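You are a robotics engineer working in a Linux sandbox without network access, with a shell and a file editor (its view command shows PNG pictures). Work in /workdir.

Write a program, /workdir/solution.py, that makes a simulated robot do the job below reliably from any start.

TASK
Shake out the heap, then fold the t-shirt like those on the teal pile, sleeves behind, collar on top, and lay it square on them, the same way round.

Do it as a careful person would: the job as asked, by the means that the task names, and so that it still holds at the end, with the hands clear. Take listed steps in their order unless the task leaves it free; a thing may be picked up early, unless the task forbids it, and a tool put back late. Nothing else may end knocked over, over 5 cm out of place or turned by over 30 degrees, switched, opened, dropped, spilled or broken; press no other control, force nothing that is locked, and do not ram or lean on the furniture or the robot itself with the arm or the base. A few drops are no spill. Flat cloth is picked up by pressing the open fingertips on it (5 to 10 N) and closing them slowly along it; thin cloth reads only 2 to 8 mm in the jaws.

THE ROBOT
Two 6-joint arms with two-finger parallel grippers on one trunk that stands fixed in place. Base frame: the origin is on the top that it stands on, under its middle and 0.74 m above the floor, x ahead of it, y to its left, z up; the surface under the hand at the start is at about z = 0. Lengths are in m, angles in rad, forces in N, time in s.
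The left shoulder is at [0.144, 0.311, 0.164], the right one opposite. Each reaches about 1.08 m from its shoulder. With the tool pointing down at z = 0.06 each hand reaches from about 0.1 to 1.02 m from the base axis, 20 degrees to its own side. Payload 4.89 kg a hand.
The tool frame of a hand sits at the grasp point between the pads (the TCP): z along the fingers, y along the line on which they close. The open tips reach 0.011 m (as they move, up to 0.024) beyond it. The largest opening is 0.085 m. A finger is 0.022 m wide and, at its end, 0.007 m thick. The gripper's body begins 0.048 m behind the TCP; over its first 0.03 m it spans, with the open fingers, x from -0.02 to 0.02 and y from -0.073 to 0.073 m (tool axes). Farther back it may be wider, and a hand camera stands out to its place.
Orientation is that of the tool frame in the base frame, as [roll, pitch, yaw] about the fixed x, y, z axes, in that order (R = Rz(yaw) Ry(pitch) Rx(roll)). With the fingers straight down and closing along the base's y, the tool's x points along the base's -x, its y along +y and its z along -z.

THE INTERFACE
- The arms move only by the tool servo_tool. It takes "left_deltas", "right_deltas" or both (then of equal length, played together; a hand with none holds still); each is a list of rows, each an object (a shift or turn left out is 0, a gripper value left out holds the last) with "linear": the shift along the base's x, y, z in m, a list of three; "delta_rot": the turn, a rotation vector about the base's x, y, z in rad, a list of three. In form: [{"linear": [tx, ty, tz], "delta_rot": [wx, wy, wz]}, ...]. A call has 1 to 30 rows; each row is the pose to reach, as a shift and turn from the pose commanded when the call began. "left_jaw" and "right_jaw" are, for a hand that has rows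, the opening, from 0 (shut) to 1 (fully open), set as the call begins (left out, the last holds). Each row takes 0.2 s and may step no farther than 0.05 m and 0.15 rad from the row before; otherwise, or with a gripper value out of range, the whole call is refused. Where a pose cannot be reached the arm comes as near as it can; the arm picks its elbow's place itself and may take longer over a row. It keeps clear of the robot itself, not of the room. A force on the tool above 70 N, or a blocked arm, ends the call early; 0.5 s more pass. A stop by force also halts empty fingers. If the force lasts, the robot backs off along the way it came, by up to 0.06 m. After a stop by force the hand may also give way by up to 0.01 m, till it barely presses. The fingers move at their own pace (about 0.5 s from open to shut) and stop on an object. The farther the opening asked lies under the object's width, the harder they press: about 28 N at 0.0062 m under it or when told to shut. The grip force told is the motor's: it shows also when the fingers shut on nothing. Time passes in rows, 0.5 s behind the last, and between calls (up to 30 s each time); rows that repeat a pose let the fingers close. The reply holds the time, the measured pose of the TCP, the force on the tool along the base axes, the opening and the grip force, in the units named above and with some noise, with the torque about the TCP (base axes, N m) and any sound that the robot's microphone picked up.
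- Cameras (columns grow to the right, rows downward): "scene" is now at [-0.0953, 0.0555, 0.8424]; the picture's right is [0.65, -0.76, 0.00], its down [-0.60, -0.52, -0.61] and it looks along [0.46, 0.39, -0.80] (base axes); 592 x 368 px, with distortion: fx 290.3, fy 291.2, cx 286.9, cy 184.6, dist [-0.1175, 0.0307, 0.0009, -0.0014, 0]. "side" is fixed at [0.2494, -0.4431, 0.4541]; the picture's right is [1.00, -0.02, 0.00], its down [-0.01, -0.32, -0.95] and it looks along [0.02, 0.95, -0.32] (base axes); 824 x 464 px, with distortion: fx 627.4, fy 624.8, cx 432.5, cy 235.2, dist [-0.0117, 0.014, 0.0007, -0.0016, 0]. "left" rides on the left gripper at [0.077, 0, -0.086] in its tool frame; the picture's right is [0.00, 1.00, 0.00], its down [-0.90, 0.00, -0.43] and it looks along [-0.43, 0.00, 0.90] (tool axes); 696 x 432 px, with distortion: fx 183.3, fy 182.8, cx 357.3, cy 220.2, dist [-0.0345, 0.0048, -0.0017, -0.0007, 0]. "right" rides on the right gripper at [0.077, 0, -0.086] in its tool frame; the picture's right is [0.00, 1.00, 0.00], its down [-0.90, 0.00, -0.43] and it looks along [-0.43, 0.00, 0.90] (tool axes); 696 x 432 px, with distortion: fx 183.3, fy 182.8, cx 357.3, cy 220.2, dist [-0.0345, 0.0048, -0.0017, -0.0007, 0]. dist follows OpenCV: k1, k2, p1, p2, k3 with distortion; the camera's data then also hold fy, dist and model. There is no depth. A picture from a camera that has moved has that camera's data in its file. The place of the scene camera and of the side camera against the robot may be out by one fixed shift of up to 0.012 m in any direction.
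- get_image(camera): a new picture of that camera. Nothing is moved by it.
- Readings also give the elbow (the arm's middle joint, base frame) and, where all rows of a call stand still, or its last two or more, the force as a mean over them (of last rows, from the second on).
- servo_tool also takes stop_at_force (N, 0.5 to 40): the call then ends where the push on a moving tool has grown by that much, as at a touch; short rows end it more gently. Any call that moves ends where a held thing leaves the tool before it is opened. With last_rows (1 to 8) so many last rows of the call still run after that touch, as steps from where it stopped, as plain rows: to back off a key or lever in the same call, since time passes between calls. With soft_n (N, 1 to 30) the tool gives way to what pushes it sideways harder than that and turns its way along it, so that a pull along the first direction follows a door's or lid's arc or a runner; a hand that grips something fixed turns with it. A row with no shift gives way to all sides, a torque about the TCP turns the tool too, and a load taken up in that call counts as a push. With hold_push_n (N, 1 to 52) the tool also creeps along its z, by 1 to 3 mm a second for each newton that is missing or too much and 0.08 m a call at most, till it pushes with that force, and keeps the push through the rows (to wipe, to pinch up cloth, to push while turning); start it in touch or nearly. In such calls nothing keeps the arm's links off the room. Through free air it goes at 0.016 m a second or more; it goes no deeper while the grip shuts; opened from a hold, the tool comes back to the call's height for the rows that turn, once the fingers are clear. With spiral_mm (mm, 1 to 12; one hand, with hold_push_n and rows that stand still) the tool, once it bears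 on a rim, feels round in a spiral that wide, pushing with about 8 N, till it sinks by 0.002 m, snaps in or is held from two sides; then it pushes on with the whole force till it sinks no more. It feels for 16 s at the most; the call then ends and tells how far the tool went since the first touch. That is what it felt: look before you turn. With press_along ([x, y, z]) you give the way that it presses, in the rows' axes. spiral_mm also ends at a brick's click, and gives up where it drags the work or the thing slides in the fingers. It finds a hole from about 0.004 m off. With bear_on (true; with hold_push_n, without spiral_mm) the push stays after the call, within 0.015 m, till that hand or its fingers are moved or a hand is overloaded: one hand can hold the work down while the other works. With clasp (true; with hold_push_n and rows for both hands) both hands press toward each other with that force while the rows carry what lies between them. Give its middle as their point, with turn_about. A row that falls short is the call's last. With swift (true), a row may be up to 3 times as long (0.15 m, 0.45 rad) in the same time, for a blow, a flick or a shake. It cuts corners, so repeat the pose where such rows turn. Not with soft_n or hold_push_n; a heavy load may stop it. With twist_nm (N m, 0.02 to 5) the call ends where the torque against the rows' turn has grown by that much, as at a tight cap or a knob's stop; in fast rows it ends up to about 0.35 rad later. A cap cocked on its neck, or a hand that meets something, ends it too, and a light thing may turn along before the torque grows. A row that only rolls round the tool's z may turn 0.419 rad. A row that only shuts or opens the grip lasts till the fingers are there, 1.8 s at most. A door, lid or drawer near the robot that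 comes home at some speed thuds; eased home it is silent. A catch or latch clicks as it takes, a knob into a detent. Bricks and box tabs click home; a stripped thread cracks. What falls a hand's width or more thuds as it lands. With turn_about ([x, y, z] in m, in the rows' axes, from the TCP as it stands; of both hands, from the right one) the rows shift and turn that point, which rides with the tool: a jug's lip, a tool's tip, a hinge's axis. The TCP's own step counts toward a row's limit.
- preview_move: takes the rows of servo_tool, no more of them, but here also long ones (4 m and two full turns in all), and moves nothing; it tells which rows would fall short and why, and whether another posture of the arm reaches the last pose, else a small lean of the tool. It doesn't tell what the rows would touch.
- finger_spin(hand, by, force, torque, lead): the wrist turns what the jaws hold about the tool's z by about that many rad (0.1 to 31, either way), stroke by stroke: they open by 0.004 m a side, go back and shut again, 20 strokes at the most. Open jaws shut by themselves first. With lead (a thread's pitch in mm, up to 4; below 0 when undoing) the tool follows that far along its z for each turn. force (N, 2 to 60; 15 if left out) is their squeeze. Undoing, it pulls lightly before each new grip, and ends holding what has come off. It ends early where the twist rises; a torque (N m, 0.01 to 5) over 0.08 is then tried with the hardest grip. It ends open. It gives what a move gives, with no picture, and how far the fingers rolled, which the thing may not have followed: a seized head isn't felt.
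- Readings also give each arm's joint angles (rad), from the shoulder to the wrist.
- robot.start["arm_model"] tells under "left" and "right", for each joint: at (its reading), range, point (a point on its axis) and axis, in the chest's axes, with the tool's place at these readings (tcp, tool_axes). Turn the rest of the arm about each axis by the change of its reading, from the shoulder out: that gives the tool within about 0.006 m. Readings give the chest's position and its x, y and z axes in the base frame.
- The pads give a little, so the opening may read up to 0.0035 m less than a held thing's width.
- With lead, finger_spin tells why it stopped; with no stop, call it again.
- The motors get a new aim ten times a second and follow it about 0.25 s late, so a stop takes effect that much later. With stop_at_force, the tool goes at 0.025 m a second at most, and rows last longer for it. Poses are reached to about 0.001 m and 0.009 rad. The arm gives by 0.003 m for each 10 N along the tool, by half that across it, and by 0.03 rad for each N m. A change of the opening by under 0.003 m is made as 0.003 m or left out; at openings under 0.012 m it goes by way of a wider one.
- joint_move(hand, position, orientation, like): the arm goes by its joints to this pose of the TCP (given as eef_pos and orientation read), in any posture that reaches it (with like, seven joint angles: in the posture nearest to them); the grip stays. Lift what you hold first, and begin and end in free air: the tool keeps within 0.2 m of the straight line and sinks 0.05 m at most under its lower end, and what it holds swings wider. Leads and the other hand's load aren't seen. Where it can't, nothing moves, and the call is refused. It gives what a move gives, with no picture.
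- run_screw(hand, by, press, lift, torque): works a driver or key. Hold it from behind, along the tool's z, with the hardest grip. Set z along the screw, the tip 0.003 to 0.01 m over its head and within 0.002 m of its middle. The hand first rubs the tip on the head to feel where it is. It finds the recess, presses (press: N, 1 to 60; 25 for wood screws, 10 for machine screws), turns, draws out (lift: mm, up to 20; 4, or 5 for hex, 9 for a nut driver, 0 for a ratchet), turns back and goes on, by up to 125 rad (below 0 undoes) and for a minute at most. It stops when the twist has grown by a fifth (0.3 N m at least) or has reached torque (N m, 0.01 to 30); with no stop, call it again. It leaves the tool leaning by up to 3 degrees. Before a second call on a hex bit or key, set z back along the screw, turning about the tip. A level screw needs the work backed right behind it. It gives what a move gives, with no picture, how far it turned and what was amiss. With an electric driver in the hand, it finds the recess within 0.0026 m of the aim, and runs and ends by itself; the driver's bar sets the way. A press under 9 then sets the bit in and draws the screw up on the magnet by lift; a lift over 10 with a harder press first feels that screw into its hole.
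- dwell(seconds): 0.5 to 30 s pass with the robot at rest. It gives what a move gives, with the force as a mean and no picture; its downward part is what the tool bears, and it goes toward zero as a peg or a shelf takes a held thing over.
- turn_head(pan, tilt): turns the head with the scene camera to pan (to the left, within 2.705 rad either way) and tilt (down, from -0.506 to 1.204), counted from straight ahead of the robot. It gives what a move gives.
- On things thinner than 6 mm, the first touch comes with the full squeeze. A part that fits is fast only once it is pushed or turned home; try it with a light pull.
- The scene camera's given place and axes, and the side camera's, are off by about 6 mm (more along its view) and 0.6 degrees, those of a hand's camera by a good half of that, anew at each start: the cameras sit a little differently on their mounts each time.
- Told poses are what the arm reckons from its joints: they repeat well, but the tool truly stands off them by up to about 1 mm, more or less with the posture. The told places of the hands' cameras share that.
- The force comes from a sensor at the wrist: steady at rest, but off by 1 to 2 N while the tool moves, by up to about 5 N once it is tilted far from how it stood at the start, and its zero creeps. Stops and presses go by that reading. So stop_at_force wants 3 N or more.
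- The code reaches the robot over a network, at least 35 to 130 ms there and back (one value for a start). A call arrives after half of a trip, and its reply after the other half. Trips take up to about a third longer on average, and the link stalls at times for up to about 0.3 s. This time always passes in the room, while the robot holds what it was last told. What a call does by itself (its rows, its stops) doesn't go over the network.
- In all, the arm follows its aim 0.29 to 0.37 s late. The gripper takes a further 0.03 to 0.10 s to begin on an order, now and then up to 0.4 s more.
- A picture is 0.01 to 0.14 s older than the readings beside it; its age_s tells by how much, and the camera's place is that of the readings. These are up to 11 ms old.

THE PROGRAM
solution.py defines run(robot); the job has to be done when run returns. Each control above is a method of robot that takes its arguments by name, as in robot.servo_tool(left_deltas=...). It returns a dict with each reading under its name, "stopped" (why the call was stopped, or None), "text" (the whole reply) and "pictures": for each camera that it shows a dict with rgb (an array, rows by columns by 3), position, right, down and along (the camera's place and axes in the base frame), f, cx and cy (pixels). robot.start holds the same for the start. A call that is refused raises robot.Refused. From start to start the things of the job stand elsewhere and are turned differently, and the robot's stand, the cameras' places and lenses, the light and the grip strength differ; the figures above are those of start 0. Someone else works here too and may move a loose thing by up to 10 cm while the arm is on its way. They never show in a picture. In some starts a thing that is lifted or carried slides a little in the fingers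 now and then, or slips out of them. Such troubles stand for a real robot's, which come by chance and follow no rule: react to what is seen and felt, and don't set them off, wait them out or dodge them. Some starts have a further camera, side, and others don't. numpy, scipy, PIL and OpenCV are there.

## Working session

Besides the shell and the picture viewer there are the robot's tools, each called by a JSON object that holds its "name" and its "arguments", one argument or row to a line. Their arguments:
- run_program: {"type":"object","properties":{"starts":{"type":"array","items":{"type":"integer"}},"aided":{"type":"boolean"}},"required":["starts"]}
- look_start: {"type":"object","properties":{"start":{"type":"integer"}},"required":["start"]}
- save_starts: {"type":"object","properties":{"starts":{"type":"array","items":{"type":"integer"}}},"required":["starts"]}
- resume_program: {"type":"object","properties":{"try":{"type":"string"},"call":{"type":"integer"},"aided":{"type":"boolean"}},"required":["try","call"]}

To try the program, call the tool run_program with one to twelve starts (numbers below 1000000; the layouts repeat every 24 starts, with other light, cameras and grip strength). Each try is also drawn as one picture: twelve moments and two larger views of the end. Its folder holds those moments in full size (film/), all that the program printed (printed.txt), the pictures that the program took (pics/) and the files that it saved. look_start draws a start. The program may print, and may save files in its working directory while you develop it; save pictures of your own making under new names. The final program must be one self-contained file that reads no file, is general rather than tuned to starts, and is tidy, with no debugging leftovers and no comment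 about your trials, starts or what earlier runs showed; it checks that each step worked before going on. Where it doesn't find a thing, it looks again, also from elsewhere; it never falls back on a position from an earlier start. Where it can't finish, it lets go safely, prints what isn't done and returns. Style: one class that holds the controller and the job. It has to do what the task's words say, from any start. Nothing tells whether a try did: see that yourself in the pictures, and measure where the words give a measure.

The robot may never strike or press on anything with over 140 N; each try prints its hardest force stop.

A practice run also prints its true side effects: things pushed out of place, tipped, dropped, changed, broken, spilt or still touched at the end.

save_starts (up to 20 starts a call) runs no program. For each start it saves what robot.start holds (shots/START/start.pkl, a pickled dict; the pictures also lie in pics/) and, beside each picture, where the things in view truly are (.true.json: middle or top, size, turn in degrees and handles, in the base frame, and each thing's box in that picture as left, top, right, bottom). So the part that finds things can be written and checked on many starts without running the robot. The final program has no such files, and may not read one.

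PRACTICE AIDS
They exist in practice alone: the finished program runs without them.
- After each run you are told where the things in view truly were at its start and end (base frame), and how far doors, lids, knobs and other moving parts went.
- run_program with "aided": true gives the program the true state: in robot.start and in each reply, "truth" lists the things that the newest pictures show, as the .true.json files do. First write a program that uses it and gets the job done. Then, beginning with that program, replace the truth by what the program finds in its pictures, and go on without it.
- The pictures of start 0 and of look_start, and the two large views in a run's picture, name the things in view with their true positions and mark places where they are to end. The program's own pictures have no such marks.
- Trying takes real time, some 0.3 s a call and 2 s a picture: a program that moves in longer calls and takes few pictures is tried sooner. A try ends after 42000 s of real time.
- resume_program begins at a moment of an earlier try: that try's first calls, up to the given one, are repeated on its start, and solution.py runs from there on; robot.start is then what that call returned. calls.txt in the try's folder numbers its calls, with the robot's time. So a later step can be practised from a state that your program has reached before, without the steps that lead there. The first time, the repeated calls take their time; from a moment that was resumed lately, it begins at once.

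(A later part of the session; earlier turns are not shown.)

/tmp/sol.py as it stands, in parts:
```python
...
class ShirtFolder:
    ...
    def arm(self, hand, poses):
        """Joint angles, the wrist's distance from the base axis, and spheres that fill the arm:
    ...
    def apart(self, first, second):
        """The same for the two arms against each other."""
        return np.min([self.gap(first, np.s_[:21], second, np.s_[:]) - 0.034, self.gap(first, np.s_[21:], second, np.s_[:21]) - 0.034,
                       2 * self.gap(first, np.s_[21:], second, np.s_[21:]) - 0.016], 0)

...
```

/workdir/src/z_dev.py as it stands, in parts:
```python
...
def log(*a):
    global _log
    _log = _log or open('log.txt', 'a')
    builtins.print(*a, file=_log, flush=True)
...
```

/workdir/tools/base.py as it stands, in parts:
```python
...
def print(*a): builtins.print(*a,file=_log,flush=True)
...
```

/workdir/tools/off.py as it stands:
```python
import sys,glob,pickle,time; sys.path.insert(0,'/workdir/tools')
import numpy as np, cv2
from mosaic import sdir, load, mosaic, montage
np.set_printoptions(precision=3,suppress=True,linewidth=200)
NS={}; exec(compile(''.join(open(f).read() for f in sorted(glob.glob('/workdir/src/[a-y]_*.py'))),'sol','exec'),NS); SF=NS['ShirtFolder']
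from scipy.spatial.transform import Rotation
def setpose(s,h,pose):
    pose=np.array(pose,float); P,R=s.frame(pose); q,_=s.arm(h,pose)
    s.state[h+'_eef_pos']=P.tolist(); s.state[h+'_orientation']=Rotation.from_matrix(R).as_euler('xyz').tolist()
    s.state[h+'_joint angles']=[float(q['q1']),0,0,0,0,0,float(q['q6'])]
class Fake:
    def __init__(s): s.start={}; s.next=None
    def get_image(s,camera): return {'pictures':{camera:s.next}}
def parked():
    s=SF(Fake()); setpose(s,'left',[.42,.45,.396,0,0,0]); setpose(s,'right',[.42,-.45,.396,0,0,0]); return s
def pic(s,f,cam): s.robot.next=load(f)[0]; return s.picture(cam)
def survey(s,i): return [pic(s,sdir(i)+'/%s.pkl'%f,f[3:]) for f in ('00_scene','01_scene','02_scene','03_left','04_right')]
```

```bash
cd /workdir && sed -n 20,37p runs/040_start1144/log.txt | cut -c1-220; grep -n -i -E "short|held|limit|block|clear" runs/040_start1144/calls.txt | head; sed -n 1,5p runs/040_start1144/calls.txt | cut -c1-300; grep -n " 99.1\| 274.6" runs/040_start1144/calls.txt runs/040_start1146/calls.txt | cut -c1-400; grep -n -E "STEP|FAIL|PLAN|HEM|AMISS|STAGE" runs/040_start1146/log.txt | sed -n 60,120p | cut -c1-220
```

```text
    servo_tool 3 t 28.1 real 2 L [ 0.35   0.501  0.171 -2.     0.005  0.003] [-0.6, 0.4, -0.3] 0.0851 R [0.264 0.162 0.267 1.995 0.347 0.003] [0.0, 0.0, 0.2] 0.0851 
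TRUTH [{'name': 'snowflake t-shirt', 'centre': [0.252, -0.312, 0.032], 'corners': [[0.362, -0.337, 0.004], [0.178, -0.209, 0.008], [0.145, -0.292, 0.002], [0.345, -0.391, 0.003]], 'top_z': 0.111, 'own_corners': [[0.328, 
MOUNTS ({'left': array([ 1.74 , -2.113, -2.958, -0.839, -9.155, -1.821]), 'right': array([-0.55 , -0.873,  5.352,  0.86 , -4.852,  0.382])}, np.float64(0.033599375387017)) [array([0.995, 0.998, 0.999, 1.   , 0.998], dtyp
BOX survey [0.377 0.181] 2.900 [0.219 0.178]
PLACE [ 0.31 -0.15] 2.62 cpu 202
DONE survey 28.1 [array([0.377, 0.181]), np.float64(2.8998054919789586), array([0.219, 0.178]), np.float64(0.033599375387017)]
STEP take_off 28.1 ()
DONE take_off 28.1 
STEP fold_side 28.1 (1,)
STEP spread_out 28.1 ()
    servo_tool 6 t 60.3 real 22 L [ 0.35   0.5    0.171 -2.     0.005  0.003] [-1.1, 0.2, -0.6] 0.0851 R [ 0.275 -0.192  0.302  1.002  0.351 -0.005] [-0.1, 0.1, 0.2] 0.0851 
TRUTH [{'name': 'snowflake t-shirt', 'centre': [0.252, -0.312, 0.032], 'corners': [[0.362, -0.337, 0.004], [0.178, -0.209, 0.008], [0.145, -0.292, 0.002], [0.345, -0.391, 0.003]], 'top_z': 0.111, 'own_corners': [[0.328, 
HEM [0.978 0.62 ] print 0.0001 cut 0.00 area 0.030 length 0.178
GRIPS half (0.39, 0.34)
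STEP shake_out 60.3 
STAGE [ 0.38 -0.3 ] -0.00 cpu 34
PLAN shake_out cost 3.6 apart 0.001
PLAN   left slack 0.011 [ 0.18  -0.234  0.007 -2.883  0.468  0.186] [ 0.23  -0.105  0.04  -3.176  0.002  0.06 ] spin -17 leans 0.50 0.06
1 2.9 s servo_tool
2 4.2 s turn_head
3 4.3 s get_image
4 6.0 s turn_head
5 6.1 s get_image
runs/040_start1144/calls.txt:34:34 99.1 s servo_tool
runs/040_start1146/calls.txt:138:138 274.6 s servo_tool
224:PLAN   left slack 0.021 [ 0.142 -0.129  0.051 -1.709  0.128  0.487] [ 0.521 -0.12   0.04  -2.487  0.178  0.094] spin -45 leans 0.50 0.20
225:PLAN   right slack 0.001 [ 0.124 -0.256  0.047  2.232 -0.029  0.135] [ 0.434 -0.187  0.04   1.454 -0.237 -0.304] spin -45 leans 0.14 0.39
228:FAIL shake_out 321.4 the right hand fell short of its goal
229:FAIL take_off 321.4 the right hand fell short of its goal
230:STEP let_go 321.4 ()
233:STEP take_off 323.4 ()
237:STEP shake_out 324.9 
238:STAGE [0.36 0.  ] 2.23 cpu 18
239:PLAN shake_out cost 3.2 apart 0.019
240:PLAN   left slack 0.021 [ 0.142 -0.129  0.051 -1.709  0.128  0.487] [ 0.521 -0.12   0.04  -2.487  0.178  0.094] spin -45 leans 0.50 0.20
241:PLAN   right slack 0.001 [ 0.124 -0.256  0.047  2.232 -0.029  0.135] [ 0.434 -0.187  0.04   1.454 -0.237 -0.304] spin -45 leans 0.14 0.39
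244:FAIL shake_out 345.0 the right hand fell short of its goal
245:FAIL take_off 345.0 the right hand fell short of its goal
246:STEP let_go 345.0 ()
249:STEP take_off 347.0 ()
253:STEP shake_out 348.6 
254:STAGE [0.36 0.  ] 2.23 cpu 17
255:PLAN shake_out cost 3.2 apart 0.019
256:PLAN   left slack 0.021 [ 0.142 -0.129  0.051 -1.709  0.128  0.487] [ 0.521 -0.12   0.04  -2.487  0.178  0.094] spin -45 leans 0.50 0.20
257:PLAN   right slack 0.001 [ 0.124 -0.256  0.047  2.232 -0.029  0.135] [ 0.434 -0.187  0.04   1.454 -0.237 -0.304] spin -45 leans 0.14 0.39
273:STEP fold_side 396.7 (1,)
274:STEP spread_out 396.7 ()
277:HEM [-2.582  0.928] print 0.0036 cut 0.00 area 0.059 length 0.240
279:STEP shake_out 399.7 
280:STAGE [0.36 0.  ] 2.36 cpu 3
281:PLAN shake_out cost 1.3 apart 0.092
282:PLAN   left slack 0.033 [ 0.274  0.007  0.002  1.534 -0.06   0.002] [ 0.592 -0.041  0.04   0.148 -0.209  0.059] spin -79 leans 0.06 0.22
283:PLAN   right slack 0.065 [ 0.426 -0.215  0.002  2.789 -0.021 -0.056] [ 0.401 -0.232  0.04   1.403 -0.059  0.01 ] spin -79 leans 0.06 0.06
302:HEM [2.938 0.884] print 0.0009 cut 0.00 area 0.060 length 0.316
304:STEP shake_out 438.1 
305:STAGE [0.4  0.08] 1.83 cpu 7
306:PLAN shake_out cost 2.4 apart 0.010
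307:PLAN   left slack 0.025 [ 0.365  0.077  0.002 -2.602 -0.031  0.051] [ 0.32  -0.142  0.04  -1.988 -0.055  0.024] spin 35 leans 0.06 0.06
308:PLAN   right slack 0.014 [ 0.623 -0.018  0.006  0.145 -0.38   0.005] [ 0.581 -0.072  0.04   0.76  -0.041  0.044] spin 35 leans 0.38 0.06
325:HEM [-1.342  0.935] print 0.0002 cut 0.00 area 0.110 length 0.384
327:AMISS (np.float64(0.001124), np.float64(0.19642508518534874))
```

```bash
cd /workdir && grep -E "STEP|FAIL|PLAN [a-z]|HEM|AMISS|STAGE|PLACE|DONE survey|GRIPS" runs/040_start1151/log.txt | cut -c1-200; echo; grep -E "STEP|FAIL|PLAN [a-z]|HEM|AMISS|STAGE|PLACE|DONE survey|GRIPS" runs/040_start1133/log.txt | cut -c1-200
```

```text
STEP survey 0.0 ()
PLACE [ 0.32 -0.25] -1.26 cpu 176
DONE survey 27.8 [array([0.355, 0.112]), np.float64(-2.9211082817597664), array([0.217, 0.176]), np.float64(0.03468821719071147)]
STEP take_off 27.8 ()
STEP fold_side 27.8 (1,)
STEP spread_out 27.8 ()
HEM [0.418 0.621] print 0.0001 cut 0.00 area 0.030 length 0.174
GRIPS None (0.39, 0.34)
STEP shake_out 59.9 
STAGE [ 0.23 -0.22] 1.09 cpu 19
PLAN shake_out cost 2.9 apart 0.015
HEM [1.098 0.987] print 0.0022 cut 0.07 area 0.100 length 0.322
STEP turn_over 122.2 
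STAGE [ 0.24 -0.21] 2.49 cpu 23
PLAN turn_over cost 4.9 apart 0.021
HEM [2.538 1.   ] print 0.0001 cut 0.00 area 0.143 length 0.434
STEP turn_over 178.1 
STAGE [0.36 0.19] 1.44 cpu 27
PLAN turn_over cost 6.5 apart 0.017
HEM [1.458 0.956] print 0.0002 cut 0.00 area 0.072 length 0.370
STEP turn_over 237.7 
STAGE [ 0.24 -0.21] 2.49 cpu 37
PLAN turn_over cost 8.9 apart 0.009
HEM [2.578 0.971] print 0.0001 cut 0.01 area 0.139 length 0.438
STEP turn_over 304.3 
STAGE [0.36 0.19] 1.44 cpu 27
PLAN turn_over cost 6.8 apart 0.016
HEM [1.498 0.948] print 0.0003 cut 0.00 area 0.084 length 0.413
GRIPS None (0.39, 0.34)
STEP shake_out 363.4 
STAGE [ 0.22 -0.2 ] 1.18 cpu 8
PLAN shake_out cost 2.3 apart 0.026
HEM [1.338 0.851] print 0.0001 cut 0.00 area 0.086 length 0.311
GRIPS None (0.39, 0.34)
STEP shake_out 411.6 
STAGE [ 0.22 -0.2 ] 1.18 cpu 12
PLAN shake_out cost 2.6 apart 0.028
HEM [1.218 0.988] print 0.0001 cut 0.03 area 0.093 length 0.286
STEP turn_over 464.9 
STAGE [ 0.24 -0.2 ] 2.49 cpu 37
PLAN turn_over cost 5.7 apart 0.021
HEM [2.418 0.999] print 0.0001 cut 0.00 area 0.142 length 0.435

STEP survey 0.0 ()
PLACE [ 0.5 -0.3] -1.57 cpu 204
DONE survey 25.6 [array([0.33 , 0.028]), np.float64(-2.535289116958524), array([0.219, 0.178]), np.float64(0.03640215481343709)]
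STEP take_off 25.6 ()
STEP fold_side 25.6 (1,)
STEP spread_out 25.6 ()
HEM [1.538 0.622] print 0.0001 cut 0.00 area 0.029 length 0.164
GRIPS None (0.39, 0.34)
STEP shake_out 57.6 
STAGE [ 0.52 -0.28] 1.31 cpu 13
PLAN shake_out cost 1.2 apart 0.027
FAIL shake_out 100.2 injected
FAIL spread_out 100.2 injected
FAIL fold_side 100.2 injected
STEP let_go 100.2 ()
STEP fold_side 106.9 (1,)
STEP spread_out 106.9 ()
HEM [2.058 0.808] print 0.0018 cut 0.00 area 0.057 length 0.267
GRIPS None (0.39, 0.34)
STEP shake_out 111.2 
STAGE [ 0.48 -0.24] 2.09 cpu 10
PLAN shake_out cost 3.8 apart 0.050
HEM [2.258 0.854] print 0.0002 cut 0.00 area 0.095 length 0.312
GRIPS None (0.39, 0.34)
STEP shake_out 157.4 
STAGE [ 0.48 -0.24] 2.09 cpu 11
PLAN shake_out cost 3.3 apart 0.040
HEM [2.138 0.98 ] print 0.0001 cut 0.04 area 0.105 length 0.315
STEP turn_over 208.8 
STAGE [ 0.48 -0.28] 0.39 cpu 8
PLAN turn_over cost 3.4 apart 0.017
HEM [0.418 0.998] print 0.0001 cut 0.00 area 0.133 length 0.440
STEP turn_over 249.2 
STAGE [ 0.44 -0.31] -3.06 cpu 27
PLAN turn_over cost 2.2 apart 0.010
HEM [-3.062  0.999] print 0.0052 cut 0.00 area 0.145 length 0.439
STEP turn_over 306.0 
STAGE [ 0.44 -0.22] -1.00 cpu 26
PLAN turn_over cost 8.3 apart 0.018
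HEM [-1.022  0.987] print 0.0001 cut 0.00 area 0.137 length 0.423
STEP turn_over 364.6 
STAGE [ 0.49 -0.24] 0.74 cpu 36
PLAN turn_over cost 7.7 apart 0.016
HEM [0.698 0.982] print 0.0051 cut 0.00 area 0.143 length 0.440
GRIPS None (0.39, 0.34)
STEP shake_out 433.3 
STAGE [ 0.54 -0.3 ] 1.14 cpu 46
PLAN shake_out cost 6.0 apart 0.016
HEM [1.378 0.857] print 0.0001 cut 0.00 area 0.088 length 0.311
GRIPS None (0.39, 0.34)
```

```bash
cd /workdir && for s in 1128 1131 1134 1136 1137 1138 1141 1144 1145; do echo == $s; grep -E "FAIL|PLAN [a-z]|HEM|AMISS|STAGE|PLACE|GRIPS" runs/040_start$s/log.txt | cut -c1-120; done; cat tools/seq.py
```

```text
== 1128
PLACE [0.34 0.08] -1.31 cpu 103
HEM [-2.382  0.623] print 0.0001 cut 0.00 area 0.030 length 0.164
GRIPS blunt (0.39, 0.34)
STAGE [0.36 0.08] 1.83 cpu 21
PLAN shake_out cost 2.0 apart 0.013
FAIL shake_out 87.5 a move was stopped: stopped in row 1 (right hand): the held thing left the tool; the commanded pose 
FAIL spread_out 87.5 a move was stopped: stopped in row 1 (right hand): the held thing left the tool; the commanded pose
FAIL fold_side 87.5 a move was stopped: stopped in row 1 (right hand): the held thing left the tool; the commanded pose 
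HEM [0.818 0.481] print 0.0005 cut 0.00 area 0.024 length 0.181
GRIPS None (0.39, 0.34)
STAGE [0.36 0.08] 1.83 cpu 6
PLAN shake_out cost 2.9 apart 0.014
HEM [-1.222  0.876] print 0.0012 cut 0.00 area 0.065 length 0.258
GRIPS None (0.39, 0.34)
STAGE [0.36 0.08] 1.83 cpu 5
PLAN shake_out cost 0.9 apart 0.024
HEM [1.338 0.86 ] print 0.0001 cut 0.00 area 0.103 length 0.379
GRIPS None (0.39, 0.34)
STAGE [0.36 0.08] 1.83 cpu 5
PLAN shake_out cost 1.1 apart 0.025
HEM [1.778 0.971] print 0.0001 cut 0.00 area 0.097 length 0.297
STAGE [0.32 0.22] 0.52 cpu 17
PLAN turn_over cost 2.2 apart 0.044
HEM [0.538 0.997] print 0.0001 cut 0.03 area 0.143 length 0.440
STAGE [0.34 0.  ] 2.23 cpu 4
PLAN turn_over cost 2.6 apart 0.026
HEM [2.218 0.996] print 0.0052 cut 0.00 area 0.147 length 0.437
PLAN turn_over cost 1.2 apart 0.011
HEM [-1.302  0.999] print 0.0001 cut 0.01 area 0.138 length 0.434
AMISS (np.float64(0.0), np.float64(0.22471975672329647))
== 1131
PLACE [ 0.32 -0.13] 2.66 cpu 185
HEM [0.298 0.625] print 0.0001 cut 0.00 area 0.029 length 0.163
GRIPS in (0.39, 0.34)
STAGE [ 0.36 -0.12] -0.00 cpu 3
PLAN shake_out cost 1.3 apart 0.024
HEM [0.578 0.74 ] print 0.0001 cut 0.00 area 0.039 length 0.200
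GRIPS None (0.39, 0.34)
STAGE [ 0.36 -0.12] -0.00 cpu 2
PLAN shake_out cost 1.2 apart 0.110
HEM [-0.262  0.974] print 0.0000 cut 0.00 area 0.087 length 0.311
STAGE [ 0.36 -0.14] -1.53 cpu 40
PLAN turn_over cost 4.2 apart 0.018
HEM [-1.502  0.988] print 0.0002 cut 0.00 area 0.139 length 0.435
STAGE [ 0.3 -0.1] -0.22 cpu 37
PLAN turn_over cost 7.7 apart 0.012
HEM [-0.302  0.995] print 0.0051 cut 0.00 area 0.140 length 0.432
PLAN turn_over cost 1.3 apart 0.040
HEM [2.698 0.995] print 0.0001 cut 0.00 area 0.140 length 0.439
AMISS (np.float64(0.0), np.float64(0.2304591725986409))
== 1134
PLACE [0.36 0.08] -1.22 cpu 76
HEM [-2.022  0.631] print 0.0001 cut 0.00 area 0.030 length 0.167
GRIPS half (0.39, 0.34)
STAGE [0.38 0.08] 2.36 cpu 52
PLAN shake_out cost 4.2 apart 0.017
HEM [2.018 0.848] print 0.0002 cut 0.00 area 0.091 length 0.345
GRIPS None (0.39, 0.34)
STAGE [0.36 0.08] 1.96 cpu 4
PLAN shake_out cost 1.3 apart 0.020
HEM [0.778 0.763] print 0.0001 cut 0.00 area 0.065 length 0.402
GRIPS None (0.39, 0.34)
STAGE [0.36 0.08] 1.96 cpu 4
PLAN shake_out cost 0.8 apart 0.017
HEM [1.458 0.84 ] print 0.0002 cut 0.00 area 0.065 length 0.315
GRIPS None (0.27, 0.44)
STAGE [0.4 0.1] 1.70 cpu 6
PLAN shake_out cost 0.6 apart 0.029
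HEM [-2.742  0.903] print 0.0039 cut 0.00 area 0.101 length 0.373
GRIPS None (0.27, 0.44)
STAGE [0.36 0.06] 2.23 cpu 5
PLAN shake_out cost 0.8 apart 0.016
HEM [3.098 0.923] print 0.0051 cut 0.00 area 0.112 length 0.412
PLAN turn_over cost 1.5 apart 0.017
HEM [0.218 0.988] print 0.0001 cut 0.01 area 0.121 length 0.392
STAGE [0.34 0.  ] 2.09 cpu 7
PLAN turn_over cost 2.0 apart 0.018
HEM [2.098 1.002] print 0.0053 cut 0.00 area 0.142 length 0.437
PLAN turn_over cost 1.2 apart 0.005
HEM [-1.182  0.99 ] print 0.0001 cut 0.00 area 0.139 length 0.440
AMISS (np.float64(0.0), np.float64(0.1963047165293933))
== 1136
PLACE [0.36 0.02] -1.31 cpu 54
HEM [-2.022  0.625] print 0.0001 cut 0.00 area 0.030 length 0.168
GRIPS None (0.39, 0.34)
STAGE [0.38 0.  ] 2.49 cpu 4
PLAN shake_out cost 3.2 apart 0.027
HEM [2.658 0.989] print 0.0022 cut 0.00 area 0.097 length 0.318
PLAN turn_over cost 0.9 apart 0.015
FAIL turn_over 119.0 injected
FAIL spread_out 119.0 injected
FAIL fold_side 119.0 injected
HEM [1.298 0.74 ] print 0.0017 cut 0.00 area 0.041 length 0.229
GRIPS None (0.39, 0.34)
STAGE [0.4  0.06] 1.83 cpu 5
PLAN shake_out cost 0.8 apart 0.021
HEM [1.658 0.868] print 0.0001 cut 0.00 area 0.079 length 0.270
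GRIPS None (0.39, 0.34)
STAGE [0.4  0.06] 1.83 cpu 5
PLAN shake_out cost 2.0 apart 0.014
HEM [1.738 0.985] print 0.0001 cut 0.00 area 0.099 length 0.304
STAGE [0.34 0.16] 0.65 cpu 16
PLAN turn_over cost 3.7 apart 0.019
HEM [0.778 1.003] print 0.0002 cut 0.00 area 0.142 length 0.438
STAGE [0.34 0.04] 2.36 cpu 7
PLAN turn_over cost 5.0 apart 0.020
HEM [2.378 0.997] print 0.0051 cut 0.00 area 0.144 length 0.434
PLAN turn_over cost 1.3 apart 0.019
HEM [-1.302  0.995] print 0.0001 cut 0.00 area 0.143 length 0.438
AMISS (np.float64(0.0), np.float64(0.23244226304238608))
== 1137
PLACE [ 0.34 -0.24] -1.27 cpu 77
HEM [0.738 0.627] print 0.0001 cut 0.00 area 0.030 length 0.173
GRIPS None (0.39, 0.34)
STAGE [ 0.28 -0.26] 0.92 cpu 7
PLAN shake_out cost 2.6 apart 0.013
HEM [0.858 0.989] print 0.0018 cut 0.04 area 0.098 length 0.309
PLAN turn_over cost 2.0 apart 0.019
FAIL turn_over 135.4 injected
FAIL spread_out 135.4 injected
FAIL fold_side 135.4 injected
HEM [-2.662  0.823] print 0.0002 cut 0.00 area 0.070 length 0.221
GRIPS None (0.39, 0.34)
STAGE [ 0.28 -0.26] 0.92 cpu 7
PLAN shake_out cost 2.1 apart 0.010
HEM [1.178 0.854] print 0.0001 cut 0.01 area 0.087 length 0.323
GRIPS None (0.39, 0.34)
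STAGE [ 0.24 -0.2 ] 1.05 cpu 8
PLAN shake_out cost 2.3 apart 0.028
HEM [1.098 0.991] print 0.0001 cut 0.03 area 0.101 length 0.304
STAGE [ 0.25 -0.19] 2.53 cpu 29
PLAN turn_over cost 4.6 apart 0.023
HEM [2.578 0.994] print 0.0049 cut 0.00 area 0.139 length 0.429
PLAN turn_over cost 4.0 apart 0.043
HEM [-1.342  0.999] print 0.0001 cut 0.00 area 0.142 length 0.435
AMISS (np.float64(0.0), np.float64(0.24423123428873372))
== 1138
PLACE [0.38 0.  ] -1.05 cpu 29
HEM [-2.262  0.625] print 0.0001 cut 0.00 area 0.030 length 0.166
GRIPS swap (0.39, 0.34)
STAGE [0.38 0.08] 1.96 cpu 14
PLAN shake_out cost 1.9 apart 0.021
HEM [1.938 0.982] print 0.0004 cut 0.00 area 0.090 length 0.283
STAGE [0.4  0.06] 0.92 cpu 12
PLAN turn_over cost 2.9 apart 0.064
HEM [1.018 0.997] print 0.0052 cut 0.04 area 0.136 length 0.417
PLAN turn_over cost 1.9 apart 0.027
HEM [-1.022  0.992] print 0.0001 cut 0.00 area 0.143 length 0.435
AMISS (np.float64(0.0), np.float64(0.25532496371651514))
== 1141
PLACE [ 0.32 -0.13] 2.62 cpu 123
HEM [0.298 0.624] print 0.0001 cut 0.00 area 0.030 length 0.175
GRIPS swap (0.39, 0.34)
STAGE [ 0.34 -0.06] -1.57 cpu 20
PLAN shake_out cost 2.7 apart 0.018
HEM [-1.542  0.979] print 0.0004 cut 0.00 area 0.077 length 0.268
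STAGE [ 0.3  -0.11] -0.26 cpu 35
PLAN turn_over cost 5.7 apart 0.014
HEM [-0.262  1.   ] print 0.0054 cut 0.00 area 0.147 length 0.439
PLAN turn_over cost 1.4 apart 0.051
HEM [2.618 0.987] print 0.0001 cut 0.00 area 0.145 length 0.438
AMISS (np.float64(0.0), np.float64(0.2133324273938315))
== 1144
PLACE [ 0.31 -0.15] 2.62 cpu 202
HEM [0.978 0.62 ] print 0.0001 cut 0.00 area 0.030 length 0.178
GRIPS half (0.39, 0.34)
STAGE [ 0.38 -0.3 ] -0.00 cpu 34
PLAN shake_out cost 3.6 apart 0.001
FAIL shake_out 99.1 the left hand fell short of its goal
FAIL spread_out 99.1 the left hand fell short of its goal
FAIL fold_side 99.1 the left hand fell short of its goal
HEM [-2.982  0.794] print 0.0002 cut 0.00 area 0.050 length 0.261
GRIPS None (0.39, 0.34)
STAGE [ 0.38 -0.3 ] -0.00 cpu 3
PLAN shake_out cost 1.3 apart 0.013
HEM [-0.222  0.92 ] print 0.0002 cut 0.00 area 0.084 length 0.316
GRIPS None (0.27, 0.44)
STAGE [ 0.26 -0.1 ] -0.26 cpu 2
PLAN shake_out cost 1.5 apart 0.019
HEM [2.778 0.959] print 0.0001 cut 0.11 area 0.116 length 0.386
AMISS (np.float64(0.0018839999999999998), np.float64(0.21907512871259233))
== 1145
PLACE [0.4  0.06] 0.92 cpu 59
HEM [-2.702  0.623] print 0.0001 cut 0.00 area 0.030 length 0.166
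GRIPS None (0.39, 0.34)
STAGE [0.38 0.04] -2.36 cpu 6
PLAN shake_out cost 0.7 apart 0.024
FAIL shake_out 83.5 injected
FAIL spread_out 83.5 injected
FAIL fold_side 83.5 injected
HEM [3.138 0.812] print 0.0012 cut 0.00 area 0.039 length 0.168
GRIPS None (0.39, 0.34)
STAGE [0.38 0.04] -2.36 cpu 2
PLAN shake_out cost 0.5 apart 0.129
HEM [2.698 0.868] print 0.0001 cut 0.00 area 0.060 length 0.320
GRIPS None (0.39, 0.34)
STAGE [ 0.4  -0.02] -2.49 cpu 2
PLAN shake_out cost 0.6 apart 0.153
HEM [0.418 0.691] print 0.0003 cut 0.01 area 0.035 length 0.191
GRIPS None (0.39, 0.34)
STAGE [0.38 0.04] -2.36 cpu 2
PLAN shake_out cost 0.2 apart 0.165
HEM [0.698 0.707] print 0.0002 cut 0.00 area 0.039 length 0.209
GRIPS None (0.39, 0.34)
STAGE [0.38 0.04] -2.36 cpu 2
PLAN shake_out cost 0.0 apart 0.170
HEM [-2.782  0.791] print 0.0041 cut 0.00 area 0.074 length 0.335
GRIPS None (0.39, 0.34)
STAGE [0.38 0.04] -2.36 cpu 3
PLAN shake_out cost 0.5 apart 0.171
HEM [-2.622  0.936] print 0.0004 cut 0.00 area 0.089 length 0.306
GRIPS None (0.27, 0.44)
STAGE [0.4  0.08] -2.36 cpu 2
PLAN shake_out cost 0.2 apart 0.081
HEM [0.818 0.986] print 0.0049 cut 0.00 area 0.128 length 0.392
PLAN turn_over cost 6.9 apart 0.021
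HEM [0.938 0.954] print 0.0001 cut 0.00 area 0.128 length 0.397
AMISS (np.float64(0.0019879999999999997), np.float64(0.25026169841978974))
"""seq.py run starts [W] [C]: every look picture that a pinch was planned from, with the true corners (hem red, cuffs blue, neck white)"""
from off import *
import os,re
s=parked(); W=int(sys.argv[3]) if len(sys.argv)>3 else 300; C=int(sys.argv[4]) if len(sys.argv)>4 else 6; ims=[];lab=[]; R=0.33
for n in sys.argv[2].split(','):
    d='/workdir/runs/%s_start%s'%(sys.argv[1],n); T=[eval(l[6:]) for l in open(d+'/log.txt') if l.startswith('TRUTH')]
    fs=sorted(glob.glob(d+'/*.pkl'),key=lambda f:int(os.path.basename(f).split('_')[0])); fs=[f for f in fs if re.search('_look|downle|downri',f)]
    for k,f in enumerate(fs):
        p=load(f)[0]
        if not ('marks' in p or f==fs[-1]) or not re.search(os.environ.get('M','.'),f): continue
        c=p['position'][:2]; t=[x for x in (T[k] if len(T)==len(fs) else []) if 'snow' in x['name']]
        if t: c=np.array(t[0]['centre'][:2])
        g,col,seen=s.plan_view(p,c,R,0.004,2*R/W); m=s.teal(col,seen); im=np.ascontiguousarray(np.clip(col*150/np.median(col[m][:,1]) if m.any() else col,0,255).astype('u1')[::-1,::-1,::-1])
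        px=lambda q:(int((c[1]+R-q[1])*W/2/R),int((c[0]+R-q[0])*W/2/R))
        for j,q in p.get('marks',[]):
            if not j: cv2.drawMarker(im,px(q),(255,0,255),0,10,2)
        if t:
            for q,cc in zip(t[0]['own_corners']+[t[0]['neck']],[(0,0,255)]*2+[(255,0,0)]*2+[(0,255,255)]): cv2.circle(im,px(q),3,cc,1)
        cv2.putText(im,'c %.2f %.2f'%tuple(c),(2,W-4),0,0.4,(0,0,255)); ims.append(im); lab.append(n+' '+os.path.basename(f)[:9])
cv2.imwrite('/workdir/view/'+os.environ.get('O','a')+'.png',montage(ims,C,W,lab))
```

```bash
cd /workdir && for d in runs/038_* runs/040_* runs/034_*; do echo $(basename $d) $(grep -E -B2 "^AMISS" $d/log.txt | grep -E "HEM|FLAT|AMISS" | sed 's/np.float64//g;s/array//g' | sed -E 's/([0-9]\.[0-9]{4})[0-9]+/\1/g' | tr '\n' ' ' | cut -c1-330); done
```

```text
038_start1081 HEM [-1.302 0.994] print 0.0001 cut 0.00 area 0.141 length 0.442 FLAT (([0.357, 0.073]), (-1.2840), (0.4340)) AMISS ((0.0), (0.2326))
038_start1082 HEM [-1.062 1.002] print 0.0001 cut 0.00 area 0.138 length 0.441 FLAT (([ 0.382, -0.003]), (-1.0553), (0.4362)) AMISS ((5.6e-05), (0.1970))
038_start1084 HEM [-1.342 0.998] print 0.0001 cut 0.00 area 0.140 length 0.436 FLAT (([ 0.426, -0.025]), (-1.3228), (0.4314)) AMISS ((1.2e-05), (0.2261))
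038_start1085 HEM [-1.542 0.999] print 0.0001 cut 0.00 area 0.139 length 0.435 FLAT (([ 0.489, -0.292]), (-1.5403), (0.4280)) AMISS ((1.9999e-05), (0.2198))
038_start1087 HEM [-1.302 1.001] print 0.0002 cut 0.00 area 0.146 length 0.445 FLAT (([0.314, 0.034]), (-1.3239), (0.4385)) AMISS ((0.0), (0.2380))
038_start1089 HEM [2.618 0.997] print 0.0001 cut 0.02 area 0.143 length 0.439 FLAT (([ 0.282, -0.216]), (2.6088), (0.4326)) AMISS ((0.0), (0.2342))
038_start1091 HEM [-1.022 0.989] print 0.0001 cut 0.00 area 0.137 length 0.444 FLAT (([0.378, 0.03 ]), (-1.0332), (0.4357)) AMISS ((0.0), (0.2223))
038_start1092 HEM [1.178 0.989] print 0.0001 cut 0.03 area 0.137 length 0.439 FLAT (([0.423, 0.06 ]), (1.1682), (0.4324)) AMISS ((0.0), (0.1998))
038_start1093 HEM [2.618 0.999] print 0.0001 cut 0.00 area 0.143 length 0.438 FLAT (([ 0.31 , -0.126]), (2.6656), (0.4332)) AMISS ((0.0), (0.2339))
038_start1094 HEM [-1.142 1.007] print 0.0002 cut 0.00 area 0.147 length 0.440 FLAT (([0.342, 0.069]), (-1.1450), (0.4354)) AMISS ((0.0), (0.2469))
038_start1095 HEM [-1.662 0.995] print 0.0001 cut 0.00 area 0.138 length 0.441 FLAT (([ 0.5 , -0.307]), (-1.6506), (0.4358)) AMISS ((0.0003), (0.1980))
038_start1102 HEM [2.618 0.991] print 0.0001 cut 0.00 area 0.145 length 0.443 FLAT (([ 0.325, -0.125]), (2.6495), (0.4373)) AMISS ((0.0), (0.2461))
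040_start1128 HEM [-1.302 0.999] print 0.0001 cut 0.01 area 0.138 length 0.434 FLAT (([0.341, 0.059]), (-1.2730), (0.4311)) AMISS ((0.0), (0.2247))
040_start1131 HEM [2.698 0.995] print 0.0001 cut 0.00 area 0.140 length 0.439 FLAT (([ 0.314, -0.119]), (2.6725), (0.4342)) AMISS ((0.0), (0.2304))
040_start1133
040_start1134 HEM [-1.182 0.99 ] print 0.0001 cut 0.00 area 0.139 length 0.440 FLAT (([0.357, 0.08 ]), (-1.1927), (0.4357)) AMISS ((0.0), (0.1963))
040_start1136 HEM [-1.302 0.995] print 0.0001 cut 0.00 area 0.143 length 0.438 FLAT (([0.358, 0.018]), (-1.3181), (0.4349)) AMISS ((0.0), (0.2324))
040_start1137 HEM [-1.342 0.999] print 0.0001 cut 0.00 area 0.142 length 0.435 FLAT (([ 0.358, -0.26 ]), (-1.3780), (0.4275)) AMISS ((0.0), (0.2442))
040_start1138 HEM [-1.022 0.992] print 0.0001 cut 0.00 area 0.143 length 0.435 FLAT (([ 0.391, -0.016]), (-1.0142), (0.4234)) AMISS ((0.0), (0.2553))
040_start1141 HEM [2.618 0.987] print 0.0001 cut 0.00 area 0.145 length 0.438 FLAT (([ 0.315, -0.125]), (2.6277), (0.4336)) AMISS ((0.0), (0.2133))
040_start1144 HEM [2.778 0.959] print 0.0001 cut 0.11 area 0.116 length 0.386 FLAT (([ 0.224, -0.088]), (2.8820), (0.3801)) AMISS ((0.0018), (0.2190))
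040_start1145 HEM [0.938 0.954] print 0.0001 cut 0.00 area 0.128 length 0.397 FLAT (([0.436, 0.11 ]), (0.9153), (0.3853)) AMISS ((0.0019), (0.2502))
040_start1146 HEM [-1.142 0.993] print 0.0000 cut 0.00 area 0.136 length 0.440 FLAT (([0.339, 0.077]), (-1.1694), (0.4342)) AMISS ((0.0), (0.2221)) HEM [-1.342 0.935] print 0.0002 cut 0.00 area 0.110 length 0.384 FLAT (([0.41 , 0.033]), (-1.2458), (0.3814)) AMISS ((0.0011), (0.1964))
040_start1151
034_start1054 HEM [2.618 0.996] print 0.0001 cut 0.00 area 0.142 length 0.440 FLAT (([ 0.333, -0.127]), (2.6710), (0.4341)) AMISS ((0.0), (0.2351))
034_start1056 HEM [-1.262 0.994] print 0.0001 cut 0.02 area 0.146 length 0.440 FLAT (([ 0.358, -0.015]), (-1.2228), (0.4355)) AMISS ((0.0), (0.2358))
034_start1059 HEM [2.618 0.997] print 0.0001 cut 0.00 area 0.144 length 0.443 FLAT (([ 0.333, -0.137]), (2.6326), (0.4373)) AMISS ((0.0), (0.2234))
034_start1060
034_start1063 HEM [-1.262 0.999] print 0.0001 cut 0.00 area 0.141 length 0.441 FLAT (([0.323, 0.053]), (-1.2378), (0.4359)) AMISS ((0.0), (0.2012))
034_start1064 HEM [-1.302 1. ] print 0.0001 cut 0.00 area 0.143 length 0.445 FLAT (([0.357, 0.019]), (-1.3021), (0.4391)) AMISS ((0.0), (0.2088))
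034_start1065 HEM [2.538 0.996] print 0.0001 cut 0.00 area 0.140 length 0.434 FLAT (([ 0.284, -0.222]), (2.5907), (0.4297)) AMISS ((0.0), (0.2265))
034_start1067
034_start1068 HEM [1.018 1.004] print 0.0001 cut 0.00 area 0.141 length 0.437 FLAT (([0.399, 0.086]), (1.0511), (0.4325)) AMISS ((0.0), (0.2192))
034_start1071 HEM [-1.542 0.962] print 0.0001 cut 0.00 area 0.136 length 0.443 FLAT (([ 0.471, -0.332]), (-1.4767), (0.4352)) AMISS ((0.0), (0.1754))
034_start1075 HEM [0.898 0.995] print 0.0001 cut 0.00 area 0.135 length 0.440 FLAT (([0.339, 0.041]), (0.9245), (0.4353)) AMISS ((1.6e-05), (0.1959))
034_start1076 HEM [-1.182 0.989] print 0.0002 cut 0.00 area 0.141 length 0.437 FLAT (([ 0.411, -0.001]), (-1.1499), (0.4310)) AMISS ((0.0), (0.2234))
```

```bash
cd /workdir && cat tools/lim.py tools/off.py | head -60
```

```text
from off import *
import inspect,textwrap,re
L=pickle.load(open('/workdir/tools/layouts.pkl','rb')); s=parked()
src=open('/workdir/src/a_model.py').read(); i=src.index('    def slack'); j=src.index('    def apart'); G={}; exec(src[:src.index('class ')],G)
exec(textwrap.dedent(src[i:j]).replace('np.min(limits, 0), s','np.array(limits), s, q'),G); lim=G['slack']; s.table=None; s.pile=None
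names='q1 q2 q3 q5 q6 radius stretch base h-sh h-up w-up pole foot floor hang'.split()
if __name__=='__main__':
  for z in (0.184,0.14,0.123,0.1,0.08,0.057,0.036):
    l,sp,q=lim(s,'left',np.array([0.005,0.21,z,-3.229,0.153,-0.015])); print(z,{n:round(float(x),3) for n,x in zip(names,l) if x<0.04},{k:round(float(v),2) for k,v in q.items()})
import sys,glob,pickle,time; sys.path.insert(0,'/workdir/tools')
import numpy as np, cv2
from mosaic import sdir, load, mosaic, montage
np.set_printoptions(precision=3,suppress=True,linewidth=200)
NS={}; exec(compile(''.join(open(f).read() for f in sorted(glob.glob('/workdir/src/[a-y]_*.py'))),'sol','exec'),NS); SF=NS['ShirtFolder']
from scipy.spatial.transform import Rotation
def setpose(s,h,pose):
    pose=np.array(pose,float); P,R=s.frame(pose); q,_=s.arm(h,pose)
    s.state[h+'_eef_pos']=P.tolist(); s.state[h+'_orientation']=Rotation.from_matrix(R).as_euler('xyz').tolist()
    s.state[h+'_joint angles']=[float(q['q1']),0,0,0,0,0,float(q['q6'])]
class Fake:
    def __init__(s): s.start={}; s.next=None
    def get_image(s,camera): return {'pictures':{camera:s.next}}
def parked():
    s=SF(Fake()); setpose(s,'left',[.42,.45,.396,0,0,0]); setpose(s,'right',[.42,-.45,.396,0,0,0]); return s
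def pic(s,f,cam): s.robot.next=load(f)[0]; return s.picture(cam)
def survey(s,i): return [pic(s,sdir(i)+'/%s.pkl'%f,f[3:]) for f in ('00_scene','01_scene','02_scene','03_left','04_right')]
```

```bash
cd /workdir && cat > tools/t1.py <<'E'
from lim import *
names='q1 q2 q3 q5 q6 radius stretch baseL baseR h-sh h-up w-up pole foot floor hang'.split()
for p in ([0.122,-0.256,0.047,2.232,-0.029,0.135],[0.122,-0.256,0.064,2.238,-0.062,0.166]):
    l,sp,q=lim(s,'right',np.array(p)); print({n:round(float(x),3) for n,x in zip(names,l) if x<0.04},{k:round(float(v),2) for k,v in q.items()})
    print(s.apart(s.arm('left',np.array([0.14,-0.13,0.051,-1.708,0.129,0.488]))[1],sp))
# all pinches in past runs: planned vs reached
import re
for d in sorted(glob.glob('/workdir/runs/0[34]*_start*')):
    try: Ls=open(d+'/log.txt').read().split('\n')
    except: continue
    for i,l in enumerate(Ls):
        if 'fell short' in l and l.startswith('FAIL') and not Ls[i-1].startswith('FAIL'): print(d[-14:],l[:70])
E
tools/py tools/t1.py
```

```text
{'q3': 0.002, 'baseR': 0.007, 'h-sh': 0.001, 'w-up': 0.012} {'q1': 0.6, 'q2': -0.81, 'q3': 2.75, 'q5': 1.44, 'q6': -1.63, 'radius': 0.21, 'stretch': 0.16}
0.022766444785322137
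{'q3': 0.011, 'baseR': 0.018, 'h-sh': 0.005, 'w-up': 0.027} {'q1': 0.67, 'q2': -0.8, 'q3': 2.71, 'q5': 1.4, 'q6': -1.56, 'radius': 0.21, 'stretch': 0.18}
0.020677128132277844
/038_start1084 FAIL square_up 262.7 the left hand fell short of its goal
/038_start1084 FAIL square_up 269.4 the left hand fell short of its goal
/039_start1113 FAIL shake_out 407.7 the left hand fell short of its goal
/039_start1113 FAIL shake_out 446.0 the left hand fell short of its goal
/039_start1113 FAIL shake_out 485.5 the left hand fell short of its goal
/039_start1113 FAIL shake_out 525.2 the left hand fell short of its goal
/039_start1127 FAIL turn_over 213.8 the left hand fell short of its goal
/040_start1144 FAIL shake_out 99.1 the left hand fell short of its goal
/040_start1146 FAIL shake_out 274.6 the right hand fell short of its goal
/040_start1146 FAIL shake_out 297.5 the right hand fell short of its goal
/040_start1146 FAIL shake_out 321.4 the right hand fell short of its goal
/040_start1146 FAIL shake_out 345.0 the right hand fell short of its goal
```

```bash
cd /workdir && grep -B12 -A3 "FAIL shake_out 446" runs/039_start1113/log.txt | cut -c1-230;  grep -B8 -A3 "FAIL turn_over 213" runs/039_start1127/log.txt | cut -c1-230
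```

```text
STEP fold_side 409.6 (1,)
STEP spread_out 409.6 ()
    servo_tool 6 t 411.7 real 2 L [ 0.428 -0.309  0.316 -0.494  0.166  0.304] [-1.2, 0.1, 0.1] 0.0851 R [ 0.35  -0.501  0.17  -2.821  0.005  0.002] [0.0, 0.2, -0.6] 0.0425 
TRUTH [{'name': 'snowflake t-shirt', 'centre': [0.392, -0.357, 0.014], 'corners': [[0.583, -0.405, 0.015], [0.37, -0.175, 0.004], [0.153, -0.436, 0.007], [0.557, -0.453, 0.04]], 'top_z': 0.066, 'own_corners': [[0.289, -0.234, 0.00
HEM [2.498 0.832] print 0.0001 cut 0.00 area 0.065 length 0.377
STEP shake_out 411.7 
STAGE [ 0.45 -0.32] -3.10 cpu 46
PLAN shake_out cost 7.2 apart 0.001
PLAN   left slack 0.054 [ 0.178 -0.444  0.009  0.932  0.324  0.538] [ 0.592 -0.119  0.04  -0.577  0.033  0.05 ] spin -86 leans 0.63 0.06
PLAN   right slack 0.021 [ 0.568 -0.452  0.009 -1.735  0.162  0.607] [ 0.607 -0.509  0.04  -3.244 -0.006 -0.06 ] spin -86 leans 0.63 0.06
    servo_tool 11 t 444.8 real 25 L [ 0.183 -0.433  0.142  0.918  0.386  0.489] [-0.6, -0.2, 0.3] 0.0592 R [ 0.569 -0.452  0.136 -1.742  0.158  0.605] [-0.7, 0.0, -1.9] 0.0596 
    servo_tool 4 t 446.0 real 3 L [ 0.181 -0.439  0.077  0.928  0.39   0.519] [-0.9, -0.4, 0.6] 0.0592 R [ 0.568 -0.453  0.065 -1.741  0.167  0.606] [-0.8, 0.3, -1.6] 0.0596 
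FAIL shake_out 446.0 the left hand fell short of its goal
FAIL spread_out 446.0 the left hand fell short of its goal
FAIL fold_side 446.0 the left hand fell short of its goal
STEP let_go 446.0 ()
    servo_tool 6 t 194.8 real 21 L [ 0.289 -0.063  0.128 -1.62  -0.058  0.129] [0.2, -0.1, -0.1] 0.0597 R [ 0.278 -0.336  0.131 -1.61   0.042  0.503] [-0.2, 1.3, -3.0] 0.0601 
    servo_tool 4 t 196.4 real 4 L [ 0.289 -0.062 -0.001 -1.609 -0.058  0.126] [0.6, -0.1, 0.4] 0.0597 R [ 0.278 -0.335  0.003 -1.615 -0.035  0.503] [0.0, 0.9, -2.4] 0.0601 
    servo_tool 1 t 198.2 real 18 L [ 0.288 -0.062  0.    -1.61  -0.046  0.122] [-4.0, 0.9, 9.1] 0.0406 R [ 0.278 -0.335  0.005 -1.614 -0.031  0.505] [0.1, -0.3, 7.4] 0.0429 
    servo_tool 1 t 199.7 real 20 L [ 0.289 -0.062  0.001 -1.609 -0.052  0.128] [-2.8, 0.6, 7.0] 0.0277 R [ 0.278 -0.333  0.006 -1.616 -0.037  0.499] [-1.5, 5.3, 6.6] 0.0254 
    servo_tool 1 t 201.0 real 20 L [ 0.29  -0.063  0.002 -1.609 -0.058  0.126] [1.4, 1.2, 7.2] 0.0117 R [ 0.279 -0.334  0.007 -1.619 -0.046  0.506] [2.5, 2.5, 6.3] 0.0129 
    servo_tool 1 t 206.8 real 86 L [ 0.29  -0.063  0.002 -1.61  -0.064  0.132] [1.3, -1.4, 7.9] 0.0035 R [ 0.279 -0.334  0.007 -1.617 -0.043  0.505] [-0.1, 1.6, 10.5] 0.0043 
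PINCH turn_over [0.0035, 0.0043]
    servo_tool 30 t 213.8 real 95 L [ 0.033 -0.306  0.487 -1.045  0.209  0.435] [0.4, -0.9, 0.6] 0.0035 R [ 0.168 -0.546  0.487 -1.031  0.474  0.426] [-2.0, 1.4, -2.7] 0.0043 
FAIL turn_over 213.8 the left hand fell short of its goal
FAIL spread_out 213.8 the left hand fell short of its goal
FAIL fold_side 213.8 the left hand fell short of its goal
STEP let_go 213.8 ()
```

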